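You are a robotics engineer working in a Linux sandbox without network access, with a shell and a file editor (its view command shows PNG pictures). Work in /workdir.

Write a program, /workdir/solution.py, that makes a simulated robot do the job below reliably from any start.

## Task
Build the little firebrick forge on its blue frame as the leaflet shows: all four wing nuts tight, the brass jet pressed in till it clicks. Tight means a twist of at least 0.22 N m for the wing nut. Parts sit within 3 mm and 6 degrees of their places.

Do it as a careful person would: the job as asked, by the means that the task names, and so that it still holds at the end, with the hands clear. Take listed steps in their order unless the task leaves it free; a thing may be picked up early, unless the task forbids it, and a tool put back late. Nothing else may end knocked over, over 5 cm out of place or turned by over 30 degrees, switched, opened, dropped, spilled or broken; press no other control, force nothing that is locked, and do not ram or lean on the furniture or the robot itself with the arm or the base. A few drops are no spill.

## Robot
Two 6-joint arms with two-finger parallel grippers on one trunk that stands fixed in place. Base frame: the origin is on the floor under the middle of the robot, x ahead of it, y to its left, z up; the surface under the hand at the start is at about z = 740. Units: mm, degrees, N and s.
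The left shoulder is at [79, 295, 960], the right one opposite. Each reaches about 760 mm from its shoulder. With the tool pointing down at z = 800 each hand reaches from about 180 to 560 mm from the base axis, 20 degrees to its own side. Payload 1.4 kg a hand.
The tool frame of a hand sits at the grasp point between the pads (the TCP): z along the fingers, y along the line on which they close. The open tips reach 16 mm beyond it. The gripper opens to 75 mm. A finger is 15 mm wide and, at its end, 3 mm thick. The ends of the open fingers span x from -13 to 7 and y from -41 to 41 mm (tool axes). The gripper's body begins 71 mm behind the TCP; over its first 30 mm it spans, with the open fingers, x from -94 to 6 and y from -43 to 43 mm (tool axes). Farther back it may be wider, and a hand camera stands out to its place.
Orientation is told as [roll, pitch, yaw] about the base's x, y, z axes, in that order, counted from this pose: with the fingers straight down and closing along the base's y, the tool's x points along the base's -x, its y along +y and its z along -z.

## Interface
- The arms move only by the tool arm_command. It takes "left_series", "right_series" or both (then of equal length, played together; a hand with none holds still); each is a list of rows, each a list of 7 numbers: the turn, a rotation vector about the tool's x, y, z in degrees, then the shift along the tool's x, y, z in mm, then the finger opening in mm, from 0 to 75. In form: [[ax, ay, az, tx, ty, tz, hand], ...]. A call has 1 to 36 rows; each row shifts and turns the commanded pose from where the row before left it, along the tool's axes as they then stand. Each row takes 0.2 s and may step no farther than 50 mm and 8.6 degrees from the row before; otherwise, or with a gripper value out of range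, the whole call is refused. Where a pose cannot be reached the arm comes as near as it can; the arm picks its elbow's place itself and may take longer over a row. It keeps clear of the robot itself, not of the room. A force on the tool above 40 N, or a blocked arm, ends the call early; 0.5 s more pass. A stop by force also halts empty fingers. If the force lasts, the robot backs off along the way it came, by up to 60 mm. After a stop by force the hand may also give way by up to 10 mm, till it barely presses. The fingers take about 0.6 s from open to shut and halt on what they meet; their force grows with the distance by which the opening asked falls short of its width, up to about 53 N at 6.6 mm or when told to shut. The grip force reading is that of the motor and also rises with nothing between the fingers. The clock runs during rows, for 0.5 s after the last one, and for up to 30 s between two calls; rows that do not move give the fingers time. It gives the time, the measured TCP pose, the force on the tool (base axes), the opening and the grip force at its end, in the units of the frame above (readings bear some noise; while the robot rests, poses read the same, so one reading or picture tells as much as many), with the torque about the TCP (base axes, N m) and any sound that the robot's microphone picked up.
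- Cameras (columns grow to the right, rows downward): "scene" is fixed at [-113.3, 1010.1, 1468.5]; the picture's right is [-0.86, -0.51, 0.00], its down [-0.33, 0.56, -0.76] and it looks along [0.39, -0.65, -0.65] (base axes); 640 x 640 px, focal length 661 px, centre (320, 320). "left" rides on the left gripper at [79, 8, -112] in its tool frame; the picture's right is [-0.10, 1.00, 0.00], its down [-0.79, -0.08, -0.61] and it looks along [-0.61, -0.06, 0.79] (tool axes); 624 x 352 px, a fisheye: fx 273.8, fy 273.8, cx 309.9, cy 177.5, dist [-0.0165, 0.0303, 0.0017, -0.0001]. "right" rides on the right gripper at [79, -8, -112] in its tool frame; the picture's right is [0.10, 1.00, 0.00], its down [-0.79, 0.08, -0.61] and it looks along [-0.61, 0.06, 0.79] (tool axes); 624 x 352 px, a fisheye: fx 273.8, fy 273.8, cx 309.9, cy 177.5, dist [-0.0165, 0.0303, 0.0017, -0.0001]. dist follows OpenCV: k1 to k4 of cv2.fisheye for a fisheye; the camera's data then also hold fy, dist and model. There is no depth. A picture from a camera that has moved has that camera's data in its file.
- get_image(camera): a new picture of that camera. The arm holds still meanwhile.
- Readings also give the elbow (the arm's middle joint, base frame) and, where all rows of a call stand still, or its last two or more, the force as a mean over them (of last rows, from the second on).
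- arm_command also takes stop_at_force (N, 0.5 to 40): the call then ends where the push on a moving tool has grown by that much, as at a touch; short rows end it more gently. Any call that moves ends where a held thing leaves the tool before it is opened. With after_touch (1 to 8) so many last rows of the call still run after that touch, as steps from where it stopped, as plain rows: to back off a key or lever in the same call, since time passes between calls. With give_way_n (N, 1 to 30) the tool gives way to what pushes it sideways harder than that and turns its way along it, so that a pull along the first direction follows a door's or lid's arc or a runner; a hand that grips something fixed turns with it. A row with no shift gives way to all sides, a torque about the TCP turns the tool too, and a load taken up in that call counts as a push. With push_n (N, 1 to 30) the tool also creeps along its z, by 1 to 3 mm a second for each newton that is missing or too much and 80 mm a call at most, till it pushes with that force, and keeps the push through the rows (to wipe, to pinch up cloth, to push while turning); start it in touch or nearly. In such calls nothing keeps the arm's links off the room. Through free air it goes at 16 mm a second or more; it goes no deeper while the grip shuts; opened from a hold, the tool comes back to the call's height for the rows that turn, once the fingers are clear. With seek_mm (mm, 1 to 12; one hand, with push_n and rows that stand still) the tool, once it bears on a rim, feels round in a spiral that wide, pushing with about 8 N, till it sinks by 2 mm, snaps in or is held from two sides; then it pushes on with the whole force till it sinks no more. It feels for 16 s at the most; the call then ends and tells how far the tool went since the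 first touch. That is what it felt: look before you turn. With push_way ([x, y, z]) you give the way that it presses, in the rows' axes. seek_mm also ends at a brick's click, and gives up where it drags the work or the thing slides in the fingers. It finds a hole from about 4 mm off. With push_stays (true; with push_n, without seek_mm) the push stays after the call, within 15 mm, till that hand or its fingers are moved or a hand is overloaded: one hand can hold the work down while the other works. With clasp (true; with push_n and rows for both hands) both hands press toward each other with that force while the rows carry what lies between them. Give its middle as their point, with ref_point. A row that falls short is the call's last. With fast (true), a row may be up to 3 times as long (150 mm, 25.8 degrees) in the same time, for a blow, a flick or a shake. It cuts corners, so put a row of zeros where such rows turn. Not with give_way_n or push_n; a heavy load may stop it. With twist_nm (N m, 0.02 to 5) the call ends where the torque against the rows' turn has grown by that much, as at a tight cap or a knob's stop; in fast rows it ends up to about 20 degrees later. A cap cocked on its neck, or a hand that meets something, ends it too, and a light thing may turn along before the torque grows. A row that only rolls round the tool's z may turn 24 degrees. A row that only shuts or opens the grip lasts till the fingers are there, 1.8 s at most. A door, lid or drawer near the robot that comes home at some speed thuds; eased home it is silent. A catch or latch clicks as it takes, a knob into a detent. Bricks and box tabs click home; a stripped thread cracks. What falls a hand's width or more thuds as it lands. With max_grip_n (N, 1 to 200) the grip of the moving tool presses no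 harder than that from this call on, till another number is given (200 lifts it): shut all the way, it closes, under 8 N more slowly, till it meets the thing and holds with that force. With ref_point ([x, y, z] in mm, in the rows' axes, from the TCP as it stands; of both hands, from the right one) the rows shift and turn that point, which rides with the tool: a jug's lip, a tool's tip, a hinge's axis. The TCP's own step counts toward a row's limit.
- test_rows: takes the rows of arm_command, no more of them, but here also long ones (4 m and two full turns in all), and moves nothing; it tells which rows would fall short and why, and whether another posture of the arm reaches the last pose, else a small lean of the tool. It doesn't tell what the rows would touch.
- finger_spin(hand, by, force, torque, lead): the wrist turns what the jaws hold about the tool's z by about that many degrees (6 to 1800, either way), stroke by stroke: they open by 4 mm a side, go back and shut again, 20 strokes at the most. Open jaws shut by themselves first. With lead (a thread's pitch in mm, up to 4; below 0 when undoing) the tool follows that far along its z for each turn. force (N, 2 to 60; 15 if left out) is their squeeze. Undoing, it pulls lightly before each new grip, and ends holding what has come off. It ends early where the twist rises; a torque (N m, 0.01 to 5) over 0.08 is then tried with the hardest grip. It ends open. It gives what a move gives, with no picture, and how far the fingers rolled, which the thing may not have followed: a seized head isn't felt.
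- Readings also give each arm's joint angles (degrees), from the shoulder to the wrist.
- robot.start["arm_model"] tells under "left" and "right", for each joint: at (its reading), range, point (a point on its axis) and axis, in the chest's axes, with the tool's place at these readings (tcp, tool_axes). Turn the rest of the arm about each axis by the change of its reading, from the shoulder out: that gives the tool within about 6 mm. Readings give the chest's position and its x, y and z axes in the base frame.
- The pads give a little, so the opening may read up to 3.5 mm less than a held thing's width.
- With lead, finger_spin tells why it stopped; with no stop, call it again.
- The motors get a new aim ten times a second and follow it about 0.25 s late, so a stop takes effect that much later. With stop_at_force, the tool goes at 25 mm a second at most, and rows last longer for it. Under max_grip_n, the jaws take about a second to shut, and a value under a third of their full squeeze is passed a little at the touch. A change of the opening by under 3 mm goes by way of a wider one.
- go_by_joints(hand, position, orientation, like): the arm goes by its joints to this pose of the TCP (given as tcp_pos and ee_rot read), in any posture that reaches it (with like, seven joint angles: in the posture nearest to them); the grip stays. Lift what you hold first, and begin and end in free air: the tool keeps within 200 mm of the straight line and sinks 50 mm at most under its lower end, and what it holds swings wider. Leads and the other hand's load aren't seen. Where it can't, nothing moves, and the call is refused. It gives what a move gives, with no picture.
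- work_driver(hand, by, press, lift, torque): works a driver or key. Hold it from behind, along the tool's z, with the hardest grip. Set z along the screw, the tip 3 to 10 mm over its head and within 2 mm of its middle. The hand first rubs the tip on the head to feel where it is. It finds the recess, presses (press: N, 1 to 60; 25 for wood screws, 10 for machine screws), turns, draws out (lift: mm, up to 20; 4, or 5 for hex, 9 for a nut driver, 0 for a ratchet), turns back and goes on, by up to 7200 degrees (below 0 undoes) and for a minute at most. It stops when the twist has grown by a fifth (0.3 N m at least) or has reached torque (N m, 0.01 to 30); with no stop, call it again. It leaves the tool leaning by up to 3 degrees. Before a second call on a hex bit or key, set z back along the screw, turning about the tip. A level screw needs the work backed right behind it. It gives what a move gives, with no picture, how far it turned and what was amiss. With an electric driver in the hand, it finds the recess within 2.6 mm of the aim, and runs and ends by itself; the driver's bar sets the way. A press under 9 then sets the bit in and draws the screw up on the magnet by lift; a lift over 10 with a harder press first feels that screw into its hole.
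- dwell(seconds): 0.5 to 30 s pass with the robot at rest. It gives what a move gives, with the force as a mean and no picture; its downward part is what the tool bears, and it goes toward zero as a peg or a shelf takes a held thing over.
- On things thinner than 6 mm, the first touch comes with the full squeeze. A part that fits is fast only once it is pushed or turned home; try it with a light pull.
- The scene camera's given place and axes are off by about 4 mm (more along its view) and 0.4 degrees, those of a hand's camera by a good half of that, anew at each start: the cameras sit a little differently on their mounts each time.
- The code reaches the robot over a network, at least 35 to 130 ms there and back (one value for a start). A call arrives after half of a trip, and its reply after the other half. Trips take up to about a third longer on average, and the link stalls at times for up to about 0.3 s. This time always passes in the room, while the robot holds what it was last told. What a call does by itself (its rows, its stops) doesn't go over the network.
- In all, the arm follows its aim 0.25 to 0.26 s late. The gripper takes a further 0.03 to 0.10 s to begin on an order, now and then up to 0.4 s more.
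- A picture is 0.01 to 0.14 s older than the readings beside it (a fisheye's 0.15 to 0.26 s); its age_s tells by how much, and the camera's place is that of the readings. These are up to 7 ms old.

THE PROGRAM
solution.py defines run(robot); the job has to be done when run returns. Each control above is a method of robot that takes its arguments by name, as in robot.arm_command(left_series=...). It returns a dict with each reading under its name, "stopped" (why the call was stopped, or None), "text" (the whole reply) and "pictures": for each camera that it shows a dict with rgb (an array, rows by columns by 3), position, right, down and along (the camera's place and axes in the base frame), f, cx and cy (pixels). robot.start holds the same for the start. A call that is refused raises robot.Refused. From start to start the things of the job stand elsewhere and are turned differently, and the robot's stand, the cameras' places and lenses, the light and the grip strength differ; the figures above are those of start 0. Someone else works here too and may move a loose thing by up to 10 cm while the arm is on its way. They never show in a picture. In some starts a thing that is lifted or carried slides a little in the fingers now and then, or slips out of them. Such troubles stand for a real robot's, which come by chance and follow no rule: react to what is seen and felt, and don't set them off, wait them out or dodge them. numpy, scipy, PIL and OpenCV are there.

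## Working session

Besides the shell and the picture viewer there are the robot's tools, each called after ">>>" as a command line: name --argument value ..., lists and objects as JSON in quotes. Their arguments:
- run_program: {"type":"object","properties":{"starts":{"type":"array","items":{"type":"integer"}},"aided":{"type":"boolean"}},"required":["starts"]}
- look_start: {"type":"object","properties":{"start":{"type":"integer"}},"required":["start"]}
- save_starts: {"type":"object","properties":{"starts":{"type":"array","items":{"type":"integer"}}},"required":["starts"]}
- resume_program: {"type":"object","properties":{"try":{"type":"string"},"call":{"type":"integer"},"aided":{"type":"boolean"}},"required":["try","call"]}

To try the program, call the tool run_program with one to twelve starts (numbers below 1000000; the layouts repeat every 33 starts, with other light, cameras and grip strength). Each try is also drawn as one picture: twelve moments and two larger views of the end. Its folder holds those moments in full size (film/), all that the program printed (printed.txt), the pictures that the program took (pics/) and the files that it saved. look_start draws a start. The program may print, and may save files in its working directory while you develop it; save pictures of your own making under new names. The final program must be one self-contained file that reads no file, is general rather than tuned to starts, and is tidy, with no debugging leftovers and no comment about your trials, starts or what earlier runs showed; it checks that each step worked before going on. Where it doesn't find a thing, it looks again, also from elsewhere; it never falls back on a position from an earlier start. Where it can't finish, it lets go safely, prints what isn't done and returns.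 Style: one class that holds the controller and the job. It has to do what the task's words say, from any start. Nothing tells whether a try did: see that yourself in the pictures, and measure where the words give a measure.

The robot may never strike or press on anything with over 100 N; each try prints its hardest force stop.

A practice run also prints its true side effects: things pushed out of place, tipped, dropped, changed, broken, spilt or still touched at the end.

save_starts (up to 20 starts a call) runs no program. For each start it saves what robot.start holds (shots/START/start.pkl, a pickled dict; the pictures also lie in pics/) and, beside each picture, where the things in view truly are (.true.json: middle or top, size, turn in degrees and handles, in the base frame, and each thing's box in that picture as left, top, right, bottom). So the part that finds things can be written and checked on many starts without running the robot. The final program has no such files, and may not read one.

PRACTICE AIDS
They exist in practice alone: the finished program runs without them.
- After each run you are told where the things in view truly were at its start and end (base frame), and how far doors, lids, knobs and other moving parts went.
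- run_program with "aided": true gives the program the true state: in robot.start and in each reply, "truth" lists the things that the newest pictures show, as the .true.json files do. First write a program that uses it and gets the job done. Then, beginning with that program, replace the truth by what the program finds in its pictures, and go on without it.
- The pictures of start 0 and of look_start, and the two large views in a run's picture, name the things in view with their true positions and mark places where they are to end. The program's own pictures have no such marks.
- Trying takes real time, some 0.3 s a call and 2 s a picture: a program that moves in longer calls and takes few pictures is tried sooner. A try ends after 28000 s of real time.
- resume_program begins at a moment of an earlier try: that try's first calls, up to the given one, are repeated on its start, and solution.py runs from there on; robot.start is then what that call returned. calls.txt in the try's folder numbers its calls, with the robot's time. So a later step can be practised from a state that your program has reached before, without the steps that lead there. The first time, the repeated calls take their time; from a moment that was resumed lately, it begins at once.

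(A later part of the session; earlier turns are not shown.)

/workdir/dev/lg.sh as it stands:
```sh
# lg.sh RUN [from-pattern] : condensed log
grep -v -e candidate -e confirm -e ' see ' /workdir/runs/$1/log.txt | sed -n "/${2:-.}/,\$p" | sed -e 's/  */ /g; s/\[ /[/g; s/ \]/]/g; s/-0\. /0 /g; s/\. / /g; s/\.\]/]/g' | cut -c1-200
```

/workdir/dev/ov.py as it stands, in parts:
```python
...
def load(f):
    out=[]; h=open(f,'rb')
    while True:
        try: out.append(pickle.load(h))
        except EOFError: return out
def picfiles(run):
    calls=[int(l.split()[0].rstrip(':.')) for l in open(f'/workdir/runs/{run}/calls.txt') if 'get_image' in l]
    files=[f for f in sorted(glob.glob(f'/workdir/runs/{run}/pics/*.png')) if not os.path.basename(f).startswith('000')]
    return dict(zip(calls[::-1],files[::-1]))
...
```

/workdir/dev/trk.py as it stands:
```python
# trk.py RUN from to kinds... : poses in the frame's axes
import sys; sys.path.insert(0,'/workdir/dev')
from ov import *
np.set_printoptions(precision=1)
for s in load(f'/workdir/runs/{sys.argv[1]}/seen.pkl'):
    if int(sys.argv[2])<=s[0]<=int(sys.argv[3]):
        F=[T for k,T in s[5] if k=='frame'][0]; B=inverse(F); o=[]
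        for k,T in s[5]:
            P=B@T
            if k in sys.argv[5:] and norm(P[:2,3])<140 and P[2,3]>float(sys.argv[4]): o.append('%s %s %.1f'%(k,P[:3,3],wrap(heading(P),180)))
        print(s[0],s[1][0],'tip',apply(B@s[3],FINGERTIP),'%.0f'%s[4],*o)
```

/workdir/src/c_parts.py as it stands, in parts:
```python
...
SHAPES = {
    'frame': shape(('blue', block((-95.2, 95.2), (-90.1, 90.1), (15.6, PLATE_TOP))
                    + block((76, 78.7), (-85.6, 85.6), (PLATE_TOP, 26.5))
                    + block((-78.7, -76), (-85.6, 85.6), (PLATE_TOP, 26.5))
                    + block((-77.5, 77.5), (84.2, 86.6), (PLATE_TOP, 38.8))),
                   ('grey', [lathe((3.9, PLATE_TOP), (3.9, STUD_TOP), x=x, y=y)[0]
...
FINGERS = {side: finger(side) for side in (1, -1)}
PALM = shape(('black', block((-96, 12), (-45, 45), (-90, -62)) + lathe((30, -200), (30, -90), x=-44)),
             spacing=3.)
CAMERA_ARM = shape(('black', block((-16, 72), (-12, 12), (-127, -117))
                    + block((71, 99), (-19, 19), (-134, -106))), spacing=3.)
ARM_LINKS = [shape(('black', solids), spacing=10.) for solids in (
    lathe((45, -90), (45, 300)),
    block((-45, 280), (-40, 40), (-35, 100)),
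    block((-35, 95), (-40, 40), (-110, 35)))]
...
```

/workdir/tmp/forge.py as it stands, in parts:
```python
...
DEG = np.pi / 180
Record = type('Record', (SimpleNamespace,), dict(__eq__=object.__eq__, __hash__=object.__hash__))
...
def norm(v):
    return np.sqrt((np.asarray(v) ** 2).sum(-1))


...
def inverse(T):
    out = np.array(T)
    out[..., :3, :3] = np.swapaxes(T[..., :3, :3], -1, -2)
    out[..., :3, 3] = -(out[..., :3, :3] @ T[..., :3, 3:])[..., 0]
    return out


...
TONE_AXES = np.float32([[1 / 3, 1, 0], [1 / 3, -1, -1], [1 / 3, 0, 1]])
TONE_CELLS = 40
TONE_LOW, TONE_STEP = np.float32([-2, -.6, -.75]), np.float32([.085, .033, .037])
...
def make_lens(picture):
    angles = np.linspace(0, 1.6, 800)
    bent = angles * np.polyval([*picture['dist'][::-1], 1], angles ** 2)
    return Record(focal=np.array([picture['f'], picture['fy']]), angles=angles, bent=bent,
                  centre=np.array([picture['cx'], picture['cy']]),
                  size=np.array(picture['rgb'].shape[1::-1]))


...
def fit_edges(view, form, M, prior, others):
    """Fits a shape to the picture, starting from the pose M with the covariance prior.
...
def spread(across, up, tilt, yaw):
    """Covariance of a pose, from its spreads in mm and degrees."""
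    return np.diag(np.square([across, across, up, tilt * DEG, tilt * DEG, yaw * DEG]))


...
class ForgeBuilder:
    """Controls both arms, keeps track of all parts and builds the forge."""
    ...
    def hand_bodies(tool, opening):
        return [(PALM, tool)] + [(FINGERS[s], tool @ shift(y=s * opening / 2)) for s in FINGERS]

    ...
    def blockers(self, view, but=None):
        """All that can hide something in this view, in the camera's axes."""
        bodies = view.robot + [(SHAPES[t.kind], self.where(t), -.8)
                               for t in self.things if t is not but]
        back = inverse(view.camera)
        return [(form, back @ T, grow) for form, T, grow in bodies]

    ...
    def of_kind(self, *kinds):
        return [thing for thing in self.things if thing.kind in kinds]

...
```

View /workdir/tmp/m.png

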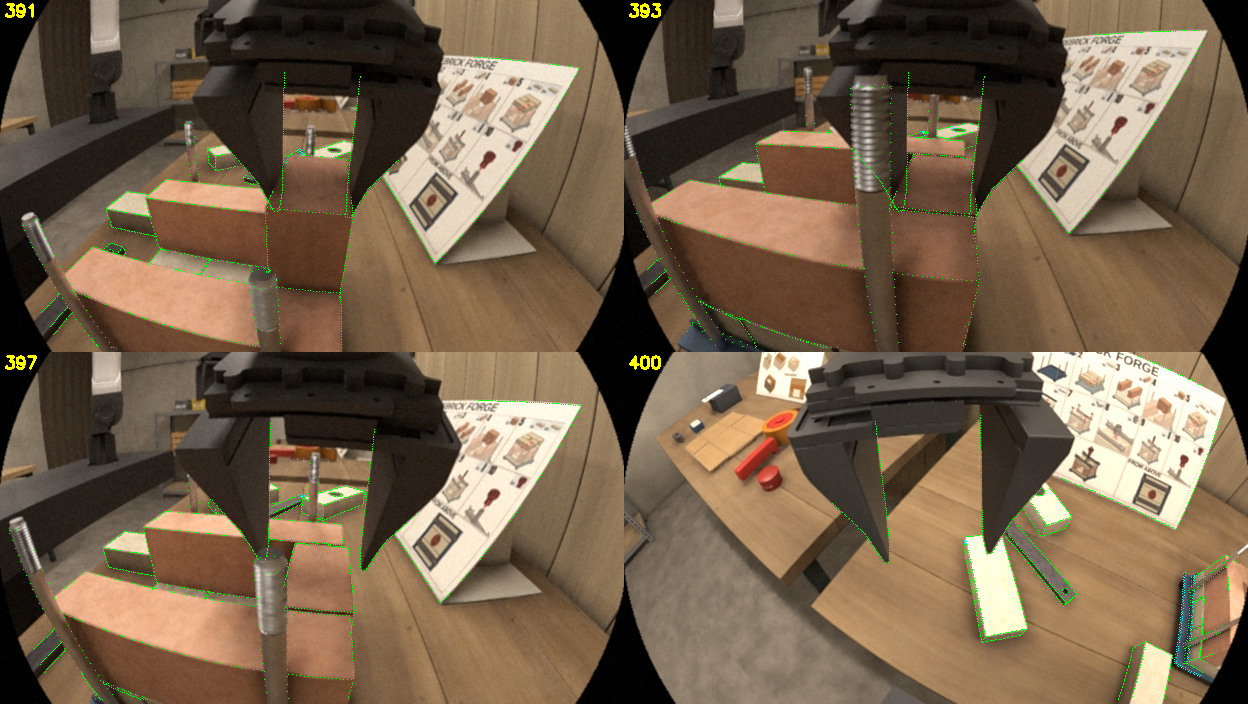

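```bash
cd /workdir && cat > dev/free.py <<'E'
# free.py RUN kind calls... : free fits of things of a kind against the belief
import sys; sys.path.insert(0,'/workdir/dev')
from ov import *
_c={}
def getview(run,n):
    if run not in _c: _c[run]=(load(f'/workdir/runs/{run}/seen.pkl'),picfiles(run),woods(run))
    S,F,W=_c[run]; s=min(S[::-1],key=lambda s:abs(s[0]-n))
    n,hand,cam,tool,op,things=s[:6]; f=F[n]
    pic=json.load(open(f[:-4]+'.json')); pic['rgb']=cv2.imread(f)[:,:,::-1].copy()
    b=ForgeBuilder.__new__(ForgeBuilder); b.things=[Record(kind=k,pose=T,parent=None) for k,T in things]
    v=Record(rgb=pic['rgb'],lens=make_lens(pic),camera=cam,robot=[(*x,1.) for x in b.hand_bodies(tool,op)],n=n,tool=tool,hand=hand,opening=op)
    cells=((np.log(v.rgb+np.float32(6))-np.float32(W[hand]))@TONE_AXES-TONE_LOW)/TONE_STEP
    v.tones=(np.rint(cells).clip(0,TONE_CELLS-1)@np.float32([TONE_CELLS**2,TONE_CELLS,1])).astype(np.uint16)
    return b,v
FORMS=[PALM,CAMERA_ARM,*FINGERS.values(),*ARM_LINKS]
class Un(pickle.Unpickler):
    def persistent_load(s,k): return Record if k=='R' else FORMS[k]
def cks(run): return sorted(int(f.split('_')[-1][:-4]) for f in glob.glob(f'/workdir/runs/{run}/ck_*.pkl'))
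def ck(run,n): return Un(open(f'/workdir/runs/{run}/ck_{n}.pkl','rb')).load()
def woods(run):
    c=cks(run); return {a.hand:a.wood for a in ck(run,c[len(c)//2])['arms']}
def free(b,v,t,prior=spread(2,2,2,2)):
    return fit_edges(v,SHAPES[t.kind],inverse(v.camera)@t.pose,prior,b.blockers(v,t))
if __name__=='__main__':
    np.set_printoptions(precision=1)
    for n in sys.argv[3:]:
        b,v=getview(sys.argv[1],int(n)); F=inverse(b.of_kind('frame')[0].pose)
        for t in b.of_kind(*sys.argv[2].split(',')):
            if norm((t.pose-v.tool)[:3,3])>170: continue
            f=free(b,v,t)
            if f: print(v.n,t.kind,(F@t.pose)[:3,3],'step',(F@t.pose)[:3,:3]@f.step[:3],f.step[3:]/DEG,'sd',np.diag(np.linalg.inv(f.information+np.linalg.inv(spread(2,2,2,2))))[:3]**.5,f.count,'%.2f %.2f'%(f.met,f.shown))
E
python dev/free.py 039_start51 short 326 333 335 337 345 361 377 391 393 397;  python dev/free.py 039_start51 long,frame 337 391 397
```

```text
326 short [173.7 149.5   0.3] step [-2.3  1.7 -2. ] [ 0.9 -0.8  0.2] sd [0.3 0.2 0.2] 226 0.84 0.70
333 short [174.2 147.6  27.8] step [-0.7  0.8 -0.8] [0.  0.1 0.1] sd [0.2 0.2 0.2] 179 0.75 0.41
335 short [  2.5  66.7 131.7] step [-0.6 -0.  -0.4] [-0.  -0.1  0.1] sd [0.2 0.2 0.2] 181 0.77 0.23
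337 short [  1.9  64.1 109.5] step [-0.6 -0.1 -0.4] [-0.  -0.2  0.1] sd [0.2 0.2 0.1] 175 0.77 0.25
345 short [ -1.2  62.5 109. ] step [-0.1 -0.1 -0.1] [-0.   0.1  0. ] sd [0.2 0.2 0.2] 179 0.78 0.16
361 short [ -0.4  63.2 109.3] step [-0.3 -0.3 -0.2] [0.1 0.3 0.4] sd [0.2 0.2 0.2] 175 0.77 0.31
377 short [  0.5  64.  109.4] step [-0.7  0.2 -0.4] [-0.3  0.2 -0.1] sd [0.2 0.2 0.2] 173 0.74 0.38
391 short [ -0.9  63.4 101. ] step [-0.6  0.3 -0.4] [-0.5  0.1 -0.1] sd [0.3 0.2 0.2] 142 0.75 0.25
393 short [-3.1 65.4 52.2] step [-0.6  0.1 -0.6] [-0.1  0.1 -0.1] sd [0.5 0.3 0.2] 72 0.72 0.27
397 short [-4.1 65.5 51.5] step [-0.8 -0.1 -0.7] [ 0.1 -0.   0.1] sd [0.7 0.4 0.3] 125 0.82 0.19
337 long [-56.4  -1.8  52.2] step [-1.1 -1.2 -0.7] [0.  0.1 0. ] sd [0.6 0.6 0.5] 186 0.90 0.18
337 long [54.3  0.1 52.4] step [ 0.9 -0.8 -0.5] [-1.2  0.6  0.4] sd [0.3 0.6 0.5] 220 0.80 0.60
391 frame [0. 0. 0.] step [-0.6  1.   0.7] [0.4 0.2 0. ] sd [0.3 0.4 0.2] 122 0.68 0.42
391 long [-56.5  -2.4  52. ] step [-1.3 -0.7 -0.8] [-0.1  0.   0.1] sd [0.6 0.6 0.4] 183 0.89 0.20
391 long [55.2 -0.  52.4] step [-0.1 -0.  -0.4] [-0.1  0.1 -0.1] sd [0.2 0.7 0.5] 204 0.84 0.26
397 frame [0. 0. 0.] step [-0.5 -0.6  0.9] [-0.2  0.1  0.1] sd [0.3 0.3 0.2] 127 0.72 0.60
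397 long [-58.   -2.2  52.1] step [0.2 0.1 0.1] [-0.2  0.3  0.6] sd [0.3 0.6 0.3] 220 0.89 0.17
397 long [54.7 -0.1 52.4] step [-1.1 -0.1 -0.4] [0.8 0.5 0.5] sd [0.1 0.3 0.2] 232 0.86 0.29
```

```bash
cd /workdir && for s in 42 44 45 52 55; do echo == $s; sh dev/lg.sh 039_start$s 'held short' | grep -e peck -e PUT | sed '/PUT/q' | sed 's/ ray.*//' | cut -c1-80; done; python dev/trk.py 039_start42 340 360 45 long short | sed -e 's/  */ /g; s/\[ /[/g; s/ \]/]/g'
```

```text
== 42
[344 449] peck 54 [0 0] -> [0.2 1.5 57.3] [0.4 -1 0.2] [-0.1 0.9 0.8 -0.1 0 0.1]
[346 452] peck 54 [-0.4 -0.7] -> [-0.6 -3 57.6] [-0.1 -0.2 -0.4] [-0.2 1 0.8 -0.
[348 454] peck 54 [0.1 0.6] -> [-0.5 -2.4 47] [-0.5 -0.5 0] [-0.2 0.3 -0.2 0.4 0
[350 457] peck -2 [0.1 0.6] -> [-1.9 -1.2 0.6] [-0.5 0.5 0.7] [-0.2 1.8 1.6 -0.9
[354 461] PUT short [-0.9 -0.9 0.7] [0 -0.5 0.7] 0.85
== 44
[400 525] peck 54 [0 -0] -> [3.8 2.1 46.7] [0.4 -1.1 0] [0.1 0.6 0.1 -0.1 -0.2 0
[402 528] peck -2 [0 -0] -> [-1 -0.6 0.5] [-0.1 0.8 -0.2] [0.1 2 1.1 -0.1 0.7 -0
[406 532] PUT short [-0.9 -0.4 0.5] [0.3 0.3 0.2] 0.82
== 45
[440 535] peck 54 [0 0] -> [2.1 -1.6 45.8] [-0.7 -0.6 -0.1] [0 -0.3 0.2 0 0 0.1]
[442 538] peck -2 [0 0] -> [0.1 0.4 0.4] [0.1 1 -0.1] [0 1.7 1.1 -0.4 -0.1 0.1]
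[446 542] PUT short [0.1 0.8 0.6] [0.7 0 -0.2] 0.85
== 52
[297 428] peck 54 [0 -0] -> [-0.9 0.5 51.5] [0 0.1 -0.1] [0.1 0.8 0 0.4 -0.1 0.1
[299 432] peck -2 [0 -0] -> [-0.2 0.5 1] [-0.5 0.6 0.1] [0.1 1.9 1.2 -0.7 -0.2 0
[303 436] PUT short [0.2 0.8 0.3] [-0.1 0.1 0.2] 0.88
== 55
[316 439] peck 54 [0 0] -> [-2 -0.5 43.9] [-0.5 0.4 0.3] [-0.1 0 -0.7 1 0.2 -0.3
[318 442] peck -2 [0 0] -> [-0.8 0.6 -0.5] [-0.3 -0.5 -0.2] [0 1.8 1.2 -0.4 0.6 
[322 446] PUT short [-1.2 0.8 0.2] [0 0.1 0.4] 0.82
340 r tip [312. 232.2 65.5] 37 long [55.9 0.2 52.8] -90.0 long [-56.9 1.1 52.] 89.7
342 r tip [3.7 63.5 170.2] 37 long [55.3 -0.7 52.9] -90.0 long [-57.6 0.1 52.4] 89.7 short [1.5 63.5 133.2] -0.6
344 r tip [2. 64.9 146.1] 37 long [55.3 -0.7 52.9] -90.0 long [-57.8 -0.1 52.5] 89.7 short [0.2 65. 109.3] 0.2
346 r tip [1.6 60.8 146.3] 37 long [55.5 -0.6 52.9] -90.0 long [-57.9 -0.1 52.4] 89.7 short [-0.6 60.5 109.6] -0.4
348 r tip [1.6 61.6 135.7] 37 long [55.4 -0.7 52.9] -90.0 long [-58. -0.2 52.5] 89.7 short [-0.5 61.1 99.] 0.0
350 r tip [1.5 62.9 89.4] 37 long [55.3 -0.6 52.9] -90.0 long [-57.9 0.1 52.6] 89.7 short [-1.9 62.3 52.6] 0.7
354 r tip [1. 63.3 121.1] 53 long [55. -0.7 53.] 90.0 long [-58.7 0.3 52.6] 89.8 short [-0.9 62.6 52.7] 0.7
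357 l tip [-437.4 -172.1 231.9] 0 long [55.1 -0.7 53.] 90.0 long [-58.5 0.3 52.7] 89.8 short [-1.6 62.7 52.1] 0.7
360 r tip [0.9 63.7 121.1] 53 long [55.2 -0.6 52.9] 90.0 long [-58.4 0.3 52.6] 89.8 short [-1.4 62.8 52.2] 0.7
```

```bash
cd /workdir && for s in 52 55; do echo == $s; sh dev/lg.sh 039_start$s END | cut -d' ' -f4- | paste - - -; done; cat > dev/hist.py <<'E'
# hist.py RUN [thr] : jumps in the estimates of built things, and of the frame
import sys; sys.path.insert(0,'/workdir/dev')
from ov import *
np.set_printoptions(precision=1)
S=load(f'/workdir/runs/{sys.argv[1]}/seen.pkl'); thr=float(sys.argv[2]); a,z=map(int,sys.argv[3:5]); last={}
for s in S:
    if not a<=s[0]<=z: continue
    F=[T for k,T in s[5] if k=='frame'][0]; B=inverse(F); o=[]; cnt={}
    for k,T in s[5]:
        cnt[k]=cnt.get(k,0)+1; key=k+str(cnt[k]); P=(B@T if k!='frame' else T)[:3,3]
        if k=='nut' or (k!='frame' and (norm(P[:2])>100 or P[2]<15)): continue
        if key not in last or norm(P-last[key])>thr: o.append('%s %s'%(key,P)); last[key]=P
    if o: print(s[0],s[1][0],*o)
E
python dev/hist.py 039_start52 .9 90 2000 | sed -e 's/  */ /g; s/\[ /[/g; s/ \]/]/g'
```

```text
== 52
flat [4.5 -0.6 0.4] 0.08 0	flat [0.4 -1.4 0.3] 0.17 0	flat [-1.4 -0.6 0.1] 0.51 0
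long [1 0.2 0.6] 0.25 0	long [0.1 -0.2 0.4] 0.29 0	short [-0.7 0.4 0.7] 0.52 0
flat [1.5 0.3 0.2] 0.22 0	bored [-0.2 -0.2 0.6] 0.24 0	flat [-1.2 0.9 0] 0.10 0
bar [0.1 -1.1 0.6] 0.81 0	bar [-0.6 0.1 0.3] 0.47 0	nut [0.4 0.1 -6.8] 0.97 0
nut [0.6 -0.4 -6.4] 0.65 0	nut [0.5 -0.5 -6.5] 0.85 0	
== 55
flat [-0.6 1 0.3] 0.15 0	flat [-0.7 0.8 0.4] 0.18 0	flat [1.8 1.6 0.1] 0.51 0
long [-2.9 0.6 0.2] 0.52 0	long [-0.3 -0.3 0] 0.34 0	short [-1.9 0.3 0.5] 0.64 0
flat [-0.6 0.8 0.5] 0.27 0	bored [0.5 -0.8 1] 0.30 0	flat [0.5 0.1 0.4] 0.35 0
bar [-0.2 -0.8 0.7] 0.25 0	bar [-1 0.3 0.5] 0.05 0	
91 l frame1 [402.9 51.6 740.1]
93 l flat4 [-0.3 9.9 42.]
98 l flat4 [1.3 54.9 26.3]
100 l flat4 [1. 55.9 20.]
116 l flat2 [-2.7 -8.9 68.5]
123 l flat2 [1.5 -7.8 26.5]
125 l flat2 [0.9 -7.3 20.7]
127 l flat2 [0.3 -10. 20.5]
131 l flat2 [0.5 -10.1 19.5]
141 l flat5 [1.3 -90.4 69.2]
145 l flat5 [2.1 -75.7 26.5]
147 l flat5 [1. -73.5 20.9]
149 l flat5 [-0.1 -75.5 20.6]
153 l flat2 [0.5 -6.6 20.]
156 l flat4 [0.4 56.9 20.]
159 l flat5 [0.5 -75.2 20.]
163 l flat5 [0.1 -71.7 20.]
165 l flat5 [-0.2 -69.2 20.]
167 l flat5 [-1. -65.2 20.]
169 l flat5 [-1.3 -63.6 20.]
171 l flat5 [-1.4 -61.8 20.]
173 l flat2 [0.1 -3.7 20.2] flat5 [-1.6 -58.4 19.9]
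181 l flat2 [0.3 -2.8 20.1] flat5 [-1.8 -57.5 19.8]
204 l frame1 [403.3 50.9 739.6]
208 l flat2 [0.1 -1. 20.3] flat4 [-0.8 57.4 20.2] flat5 [-1.8 -55.7 19.8]
219 r flat4 [-0.2 56.7 20.4]
221 r long2 [35.6 1.5 73.2]
227 r frame1 [403.1 50. 739.6] long2 [56. -0.1 52.3]
231 r long2 [56.7 -0.8 52.2]
240 r long1 [-40. 2. 113.2]
249 r long1 [-55.9 0. 52.3] long2 [57.3 0.1 52.6]
253 r long1 [-56.2 -2.9 52.1]
262 l long1 [-55.8 -2.1 51.9]
268 l long1 [-52.9 2.2 81.8]
270 l long1 [-35. 3.7 106.9]
280 l long1 [-55.3 0.1 52.]
295 r long1 [-55.6 0.9 52.] short1 [0.7 62.4 134.7]
297 r short1 [-0.9 64. 103.5]
299 r short1 [-0.2 64. 53.]
317 l frame1 [403.8 50.7 739.6] flat1 [0.6 -1.3 20.3] flat3 [0.2 56.3 20.4] flat4 [-1.2 -56.1 20.]
329 l flat5 [2.1 -12.4 128.9]
334 l flat5 [-0.1 -55.2 109.]
349 l bored1 [1.2 13.1 156.8]
354 l bored1 [0.6 14.6 110.1]
358 l flat5 [1.7 -55.7 109.]
360 l bored1 [0.1 14.2 109.2]
368 l bored1 [0.2 13.1 109.3]
370 l bored1 [-0. 10.3 109.3]
372 l bored1 [-0.1 5.7 109.3]
374 l bored1 [0.2 2.2 109.4]
376 l bored1 [0. 1. 109.4]
380 l flat3 [0.2 58.1 20.4]
385 l flat3 [2.6 57.4 20.4] bored1 [-0. 0.2 109.6]
393 l flat2 [-2. 95.8 128.5]
397 l flat2 [0.7 69.6 109.1]
401 l bored1 [-0.3 -0.8 109.8] flat5 [0.7 -56.7 109.1]
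408 l flat2 [-0.1 67.7 109.]
410 l flat2 [1. 63.8 109.]
412 l flat2 [0.7 60.7 109.]
414 l flat2 [0.6 56.8 109.] flat3 [2.5 58.8 20.4]
418 l flat2 [0.7 55.7 109.]
421 l flat2 [-0.3 55.4 109.] flat3 [3.9 58.5 20.4]
424 l flat3 [2.2 58.5 20.5]
435 l bar1 [2.8 -54. 183.9] flat5 [1.5 -55.9 109.4]
437 l bar1 [2.4 -54.2 166.4]
439 l bar1 [0.3 -54.2 163.8]
441 l bar1 [-1.9 -54.6 166.6]
443 l bar1 [0.2 -53.1 166.4]
445 l bar1 [1. -55. 157.9]
447 l flat2 [0.6 55.5 109.2] bar1 [-0.2 -55.7 143.]
451 l bar1 [-2.1 -55.5 142.8]
454 r bar1 [-3.2 -55.4 141.2]
463 r bar2 [1.5 56.2 189.7]
465 r bar2 [-0.7 55.3 159.1]
467 r frame1 [402.9 51.1 739.6] bar1 [-2.1 -55.7 141.7] bar2 [0.4 55.6 141.9]
471 r bar2 [0.4 55.8 142.8]
474 l bar2 [1. 55.9 141.2]
493 l bar1 [-1.3 -55.8 141.7]
568 l bar2 [0.2 55.3 141.5]
583 r frame1 [402.8 50.2 739.6]
591 r flat3 [7. 55. 20.4]
783 r flat3 [7. 53.8 20.3]
792 r flat3 [5.4 54.5 20.4]
888 r bar1 [-2.6 -53.6 141.9]
893 l frame1 [403.3 49.3 739.6] flat3 [4.3 54.7 20.4] bar1 [-1.2 -54.4 141.9]
896 r long1 [-56.6 -0.6 52.4] bar1 [-1. -55.4 141.8]
907 l flat2 [-3.3 55.8 109.]
914 l flat2 [-2.3 56. 109.]
922 l bar1 [-0.3 -56.1 141.7]
939 l flat2 [-1.4 56.2 109.1]
946 l frame1 [402.3 49.4 739.6]
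993 l frame1 [401.5 50.1 739.6]
```

```bash
cd /workdir && python dev/hist.py 039_start45 2.5 440 900 | sed -e 's/  */ /g; s/\[ /[/g; s/ \]/]/g' | cut -c1-160; sh dev/lg.sh 039_start45 'part 12' | grep -v -e inhand -e CHECK | sed 's/ ray.*//' | head -62 | cut -c1-140
```

```text
440 r frame1 [401.1 4.4 739.4] flat1 [-1.3 56.6 20.6] flat4 [-0.5 -56.6 20.5] flat5 [-0.6 -1.6 20.7] long1 [57.7 -0.3 52.4] long2 [-55.8 -0.7 52.4] short1 [2.1 
442 r short1 [0.1 63.9 52.4]
457 l flat3 [0.3 10.9 127.]
462 l flat3 [0.6 55.6 110.1]
475 l bored1 [-1.5 -13.1 155.1]
480 l bored1 [-0.3 -13.5 110.6]
493 l bored1 [-0. -9. 109.5]
495 l bored1 [0. -5.1 109.5]
499 l bored1 [-0.1 -1. 109.6]
520 l flat2 [1. -70.8 109.6]
533 l flat2 [0.6 -65.6 109.]
535 l flat2 [0.3 -61.7 109.]
539 l flat2 [-0.2 -56.9 109.]
559 r bar1 [1.7 53.2 185.8]
561 r bar1 [1.1 54.1 158.]
563 r bar1 [0.1 54.3 142.5]
577 r bar2 [1.9 -54.4 185.6]
579 r bar2 [0.8 -55. 159.2]
581 r bar2 [0.9 -54.9 142.8]
757 r flat2 [-2.3 -50.2 109.6]
791 r bored1 [-0.7 -11.6 110.4]
798 r bored1 [-0.1 -1.3 110.5]
814 r frame1 [403. 2.7 739.4]
816 r flat2 [-2.1 -56.6 109.6]
872 r bar1 [-1.6 56.2 142.4]
[585 715] FETCH nut 14.39 [2, 6]
[585 715] PICK nut right [498.8 -473.5 759.4] tilt 14 [0 0 3.4] [-21.7 53.7 77.5 37.1 -9.6 -46.8]
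[588 723] settle 1 [-1.1 -1.5 -0.6] -0.27
[594 728] settle 4 [1.1 -2 0.7] -0.16
[595 728] grip 13.30
[597 730] BRING [454.5 -80.7 896.7] [30 36.5 71.1 56.9 -0.6 -4.4]
[601 736] peck 2.90 [0 0] -> [0.5 1 6.5] [-0.7 0.2 -0] [0.1 0.5 1.4 -0.8 0 -0.1]
[603 739] peck 2.90 [-0.5 -0.4] -> [0.1 -0.3 1.6] [-0.5 0 -0] [0.1 0.1 1.1 -0.6 -0.2 0.1]
[605 741] peck -2 [-0.5 -0.4] -> [0.1 -0.2 1.5] [0 0.3 -0] [0.2 0.8 1.3 -0.5 -0.4 -0.3]
[608 744] released 29.20
[609 744] PUT nut [1 -1.7 3.4] [-0.8 0.1 -0] 0.82
[609 744] TURN right 28.47 21 tilt 14 [29.4 42.4 61.5 74.6 14.6 85] [29.6 39.8 66 66 -11.6 -64.5]
[616 756] stop stopped in row 13 (right hand): the torque grew by the amount asked; the commanded pose is now the measured one
[617 756] stroke 0 9 35.50 [0.1 0 0 0.1 -0.1 0.1] -0.02 [-2.7 -0.1 3.2]
[618 758] tighten 10 35.10 [0.1 -0.3 0.2 0.7 -0.7 -2.4] 0.43 0.27
[619 759] tighten 11 35.10 [0.1 -0.1 0.3 0.6 -1.6 -6.5] 1.18 1.01
[622 761] nut [81.8 54.9 158.5] 0.74
[624 765] SETBACK part 12, nut the nut is not tight
[630 768] TURN right 28.48 21 tilt 14 [29.4 42.4 61.5 74.6 14.6 85] [29.6 39.8 66 66 -11.6 -64.5]
[637 782] stroke 0 20 14.80 [0.1 1.6 0.4 0.5 -0.4 -0.8] 0.14 [0.7 0.5 2.5]
[642 795] stroke 1 20 14.80 [0.1 1.6 0.4 0.5 -0.5 -0.9] 0.16 [0.2 -0.2 2.8]
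[647 807] stroke 2 20 14.80 [0.1 1.4 0.7 0.4 0 -0.6] 0.11 [-1 0 3.1]
[652 819] stroke 3 20 14.80 [0.1 1.7 0.4 0.4 -0.6 -0.8] 0.14 [1 -0.1 1.6]
[657 831] stroke 4 20 14.80 [0.2 1.6 0.3 0.6 -0.3 -1] 0.17 [-1 -0.5 3]
[662 844] stroke 5 20 14.80 [0.2 1.6 0.4 0.2 -0.8 -0.6] 0.10 [1.3 -0.7 2.1]
[667 857] stroke 6 20 14.80 [0.1 1.8 0 0.8 -0.5 -1.3] 0.23 [0.8 -0.1 2.6]
[672 870] stroke 7 20 14.80 [0.1 1.7 0.3 0.7 -0.4 -1] 0.18 [0.3 0.3 2.8]
[676 876] stop stopped in row 1 (right hand): the held thing left the tool; the commanded pose is now the measured one
[678 883] stroke 8 20 14.80 [0 1.8 0 0.7 -0.6 -1.1] 0.19 [2.3 0.3 2.4]
[683 896] stroke 9 20 14.80 [0.1 1.6 0.4 0.5 -0.3 -0.7] 0.12 [0.2 0.1 2.5]
[688 910] stroke 10 20 14.80 [0.1 1.5 0.4 0.4 -0.5 -1] 0.18 [1.3 -0.4 2.7]
[693 924] stop stopped in row 22 (right hand): the torque grew by the amount asked; the commanded pose is now the measured one
[694 924] stroke 11 20 14.40 [0 0 0 0 0 -0] 0.00 [1.1 -0.1 0.5]
[699 936] stop stopped in row 12 (right hand): the held thing left the tool; the commanded pose is now the measured one
[700 936] stroke 12 9 0.00 [0.1 0 0.1 0.2 0 -0.1] 0.02 [-14.1 -0.4 4.2]
[701 938] tighten 10 0.00 [-0.2 -0.5 0.7 2.5 -0.8 -0.5] 0.09 0.06
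[702 939] tighten 11 0.00 [-0.2 -0.5 0.9 2.4 -0.7 -0.4] 0.08 0.04
[703 940] tighten 12 0.00 [-0.2 -0.2 0.6 2.6 -0.6 -0.3] 0.06 0.06
[704 942] tighten 13 0.00 [-0.1 0.1 0.2 3.2 -0.5 -0.4] 0.08 0.02
[705 943] tighten 14 0.00 [-0.1 0.4 -0.1 3.3 -0.4 -0.1] 0.02 0.06
[706 945] tighten 15 0.00 [-0.1 0.2 0.7 2.5 -0.4 -0.1] 0.01 0.09
[707 946] tighten 16 0.00 [0.1 0.6 0.2 2.9 -0.4 -0.4] 0.08 0.08
[708 947] tighten 17 0.00 [-0.1 0.6 0.4 2.6 -0.3 -0.1] 0.01 0.00
[709 949] tighten 18 0.00 [0 0.7 0.1 2.6 -0.2 -0] 0.00 0.07
[710 950] tighten 19 0.00 [0.1 0.7 0.1 2.5 -0.3 -0.2] 0.03 0.07
[711 951] tighten 20 0.00 [0 0.7 0.1 2.3 -0.1 0.1] -0.03 0.06
[713 953] nut [82.1 54.9 150.2] 0.79
[715 958] SETBACK part 12, nut the nut is not tight
[721 961] FETCH nut -inf [2, 6]
[721 961] PARK nut [230 -20] 9.23
[721 961] PICK nut right [256 -182.2 759.4] tilt 14 [0 0 3.4] [32.8 16.1 144.3 22.2 13.9 102.5]
[725 968] settle 2 [0.7 1.4 1] -0.04
[729 972] settle 2 [1.6 0.2 0.4] 0.05
[730 972] grip 13.30
[732 974] BRING [230 -20 740] [59 28.3 125.2 11.3 7.1 16.1]
[735 979] settle 0 [1.6 1.8 1.3] -0.32
[740 984] released 29.60
[741 984] FETCH nut -inf [2, 6]
[741 984] PARK nut [230 -20] 11.09
[741 984] PICK nut right [228.3 -27 759.5] tilt 14 [0 0 3.4] [59.6 27.8 125.4 12.1 5.8 16.4]
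[743 987] settle 0 [0 1.5 -4.6] 0.45
[745 989] settle 0 [0.5 1 0.9] 0.53
```

View /workdir/runs/039_start45/film.png

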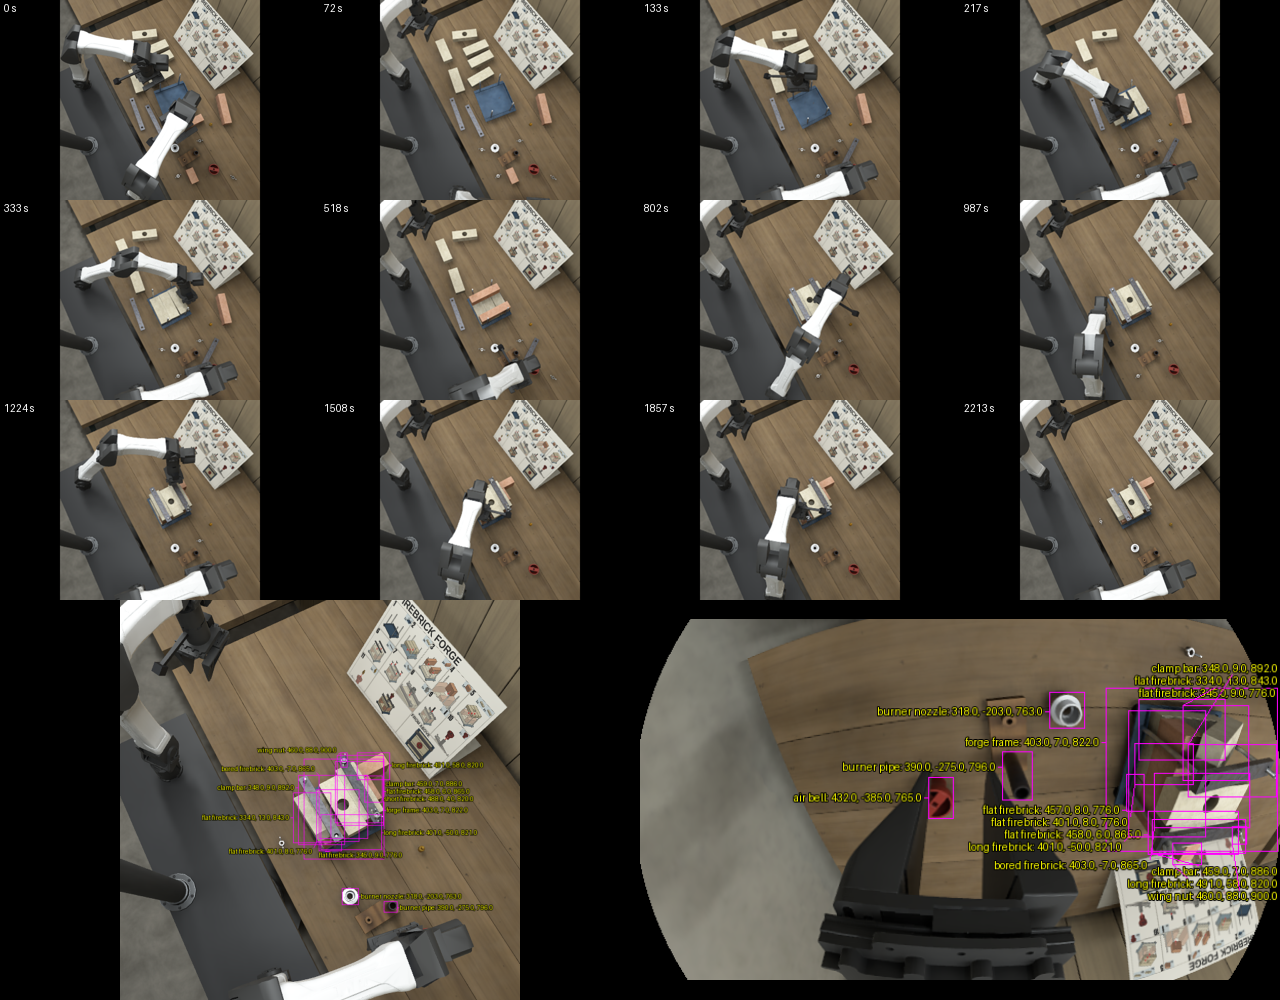

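```bash
cd /workdir && wc -l src/* && ls dev runs | head -100
```

```text
   219 src/a_geom.py
   166 src/b_shapes.py
   167 src/c_parts.py
   205 src/d_pictures.py
   274 src/e_filter.py
   226 src/f_find.py
   297 src/g_move.py
   109 src/h_plan.py
   223 src/i_handle.py
   421 src/j_job.py
  2307 total
dev:
__pycache__
ed.py
ex.py
ex2.py
fake.py
free.py
harness.py
hist.py
kin.py
lg.sh
lib.py
mk.py
ov.py
pfit.py
plot.py
refit.py
shapefit.py
sim.py
sims.sh
survey_rec.py
trk.py
view.py
vis0.py
x_a.py
x_b.py
x_fine.py
x_fric.py
x_full.py
x_lim.py
x_ramp.py
x_tw.py

runs:
003_start0
004_start0
004_start11
004_start25
005_start25
006_start25
007_start25
008_start25
009_start25
010_start25
011_start0
011_start1
011_start10
011_start11
011_start2
011_start21
011_start24
011_start3
011_start4
011_start6
012_start0
013_start10
013_start24
014_start13
014_start4
015_start4
016_start18
016_start2
016_start4
016_start9
017_start2
017_start4
017_start9
018_start4
019_start2
019_start4
019_start9
020_start9
021_start9
022_start2
022_start4
022_start9
023_start2
023_start4
023_start9
024_start9
025_start9
026_start9
027_start9
028_start9
029_start9
030_start9
031_start9
032_start9
033_start9
034_start9
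035_start9
036_start9
037_start9
038_start9
039_start42
039_start44
039_start45
039_start51
039_start52
039_start55
```

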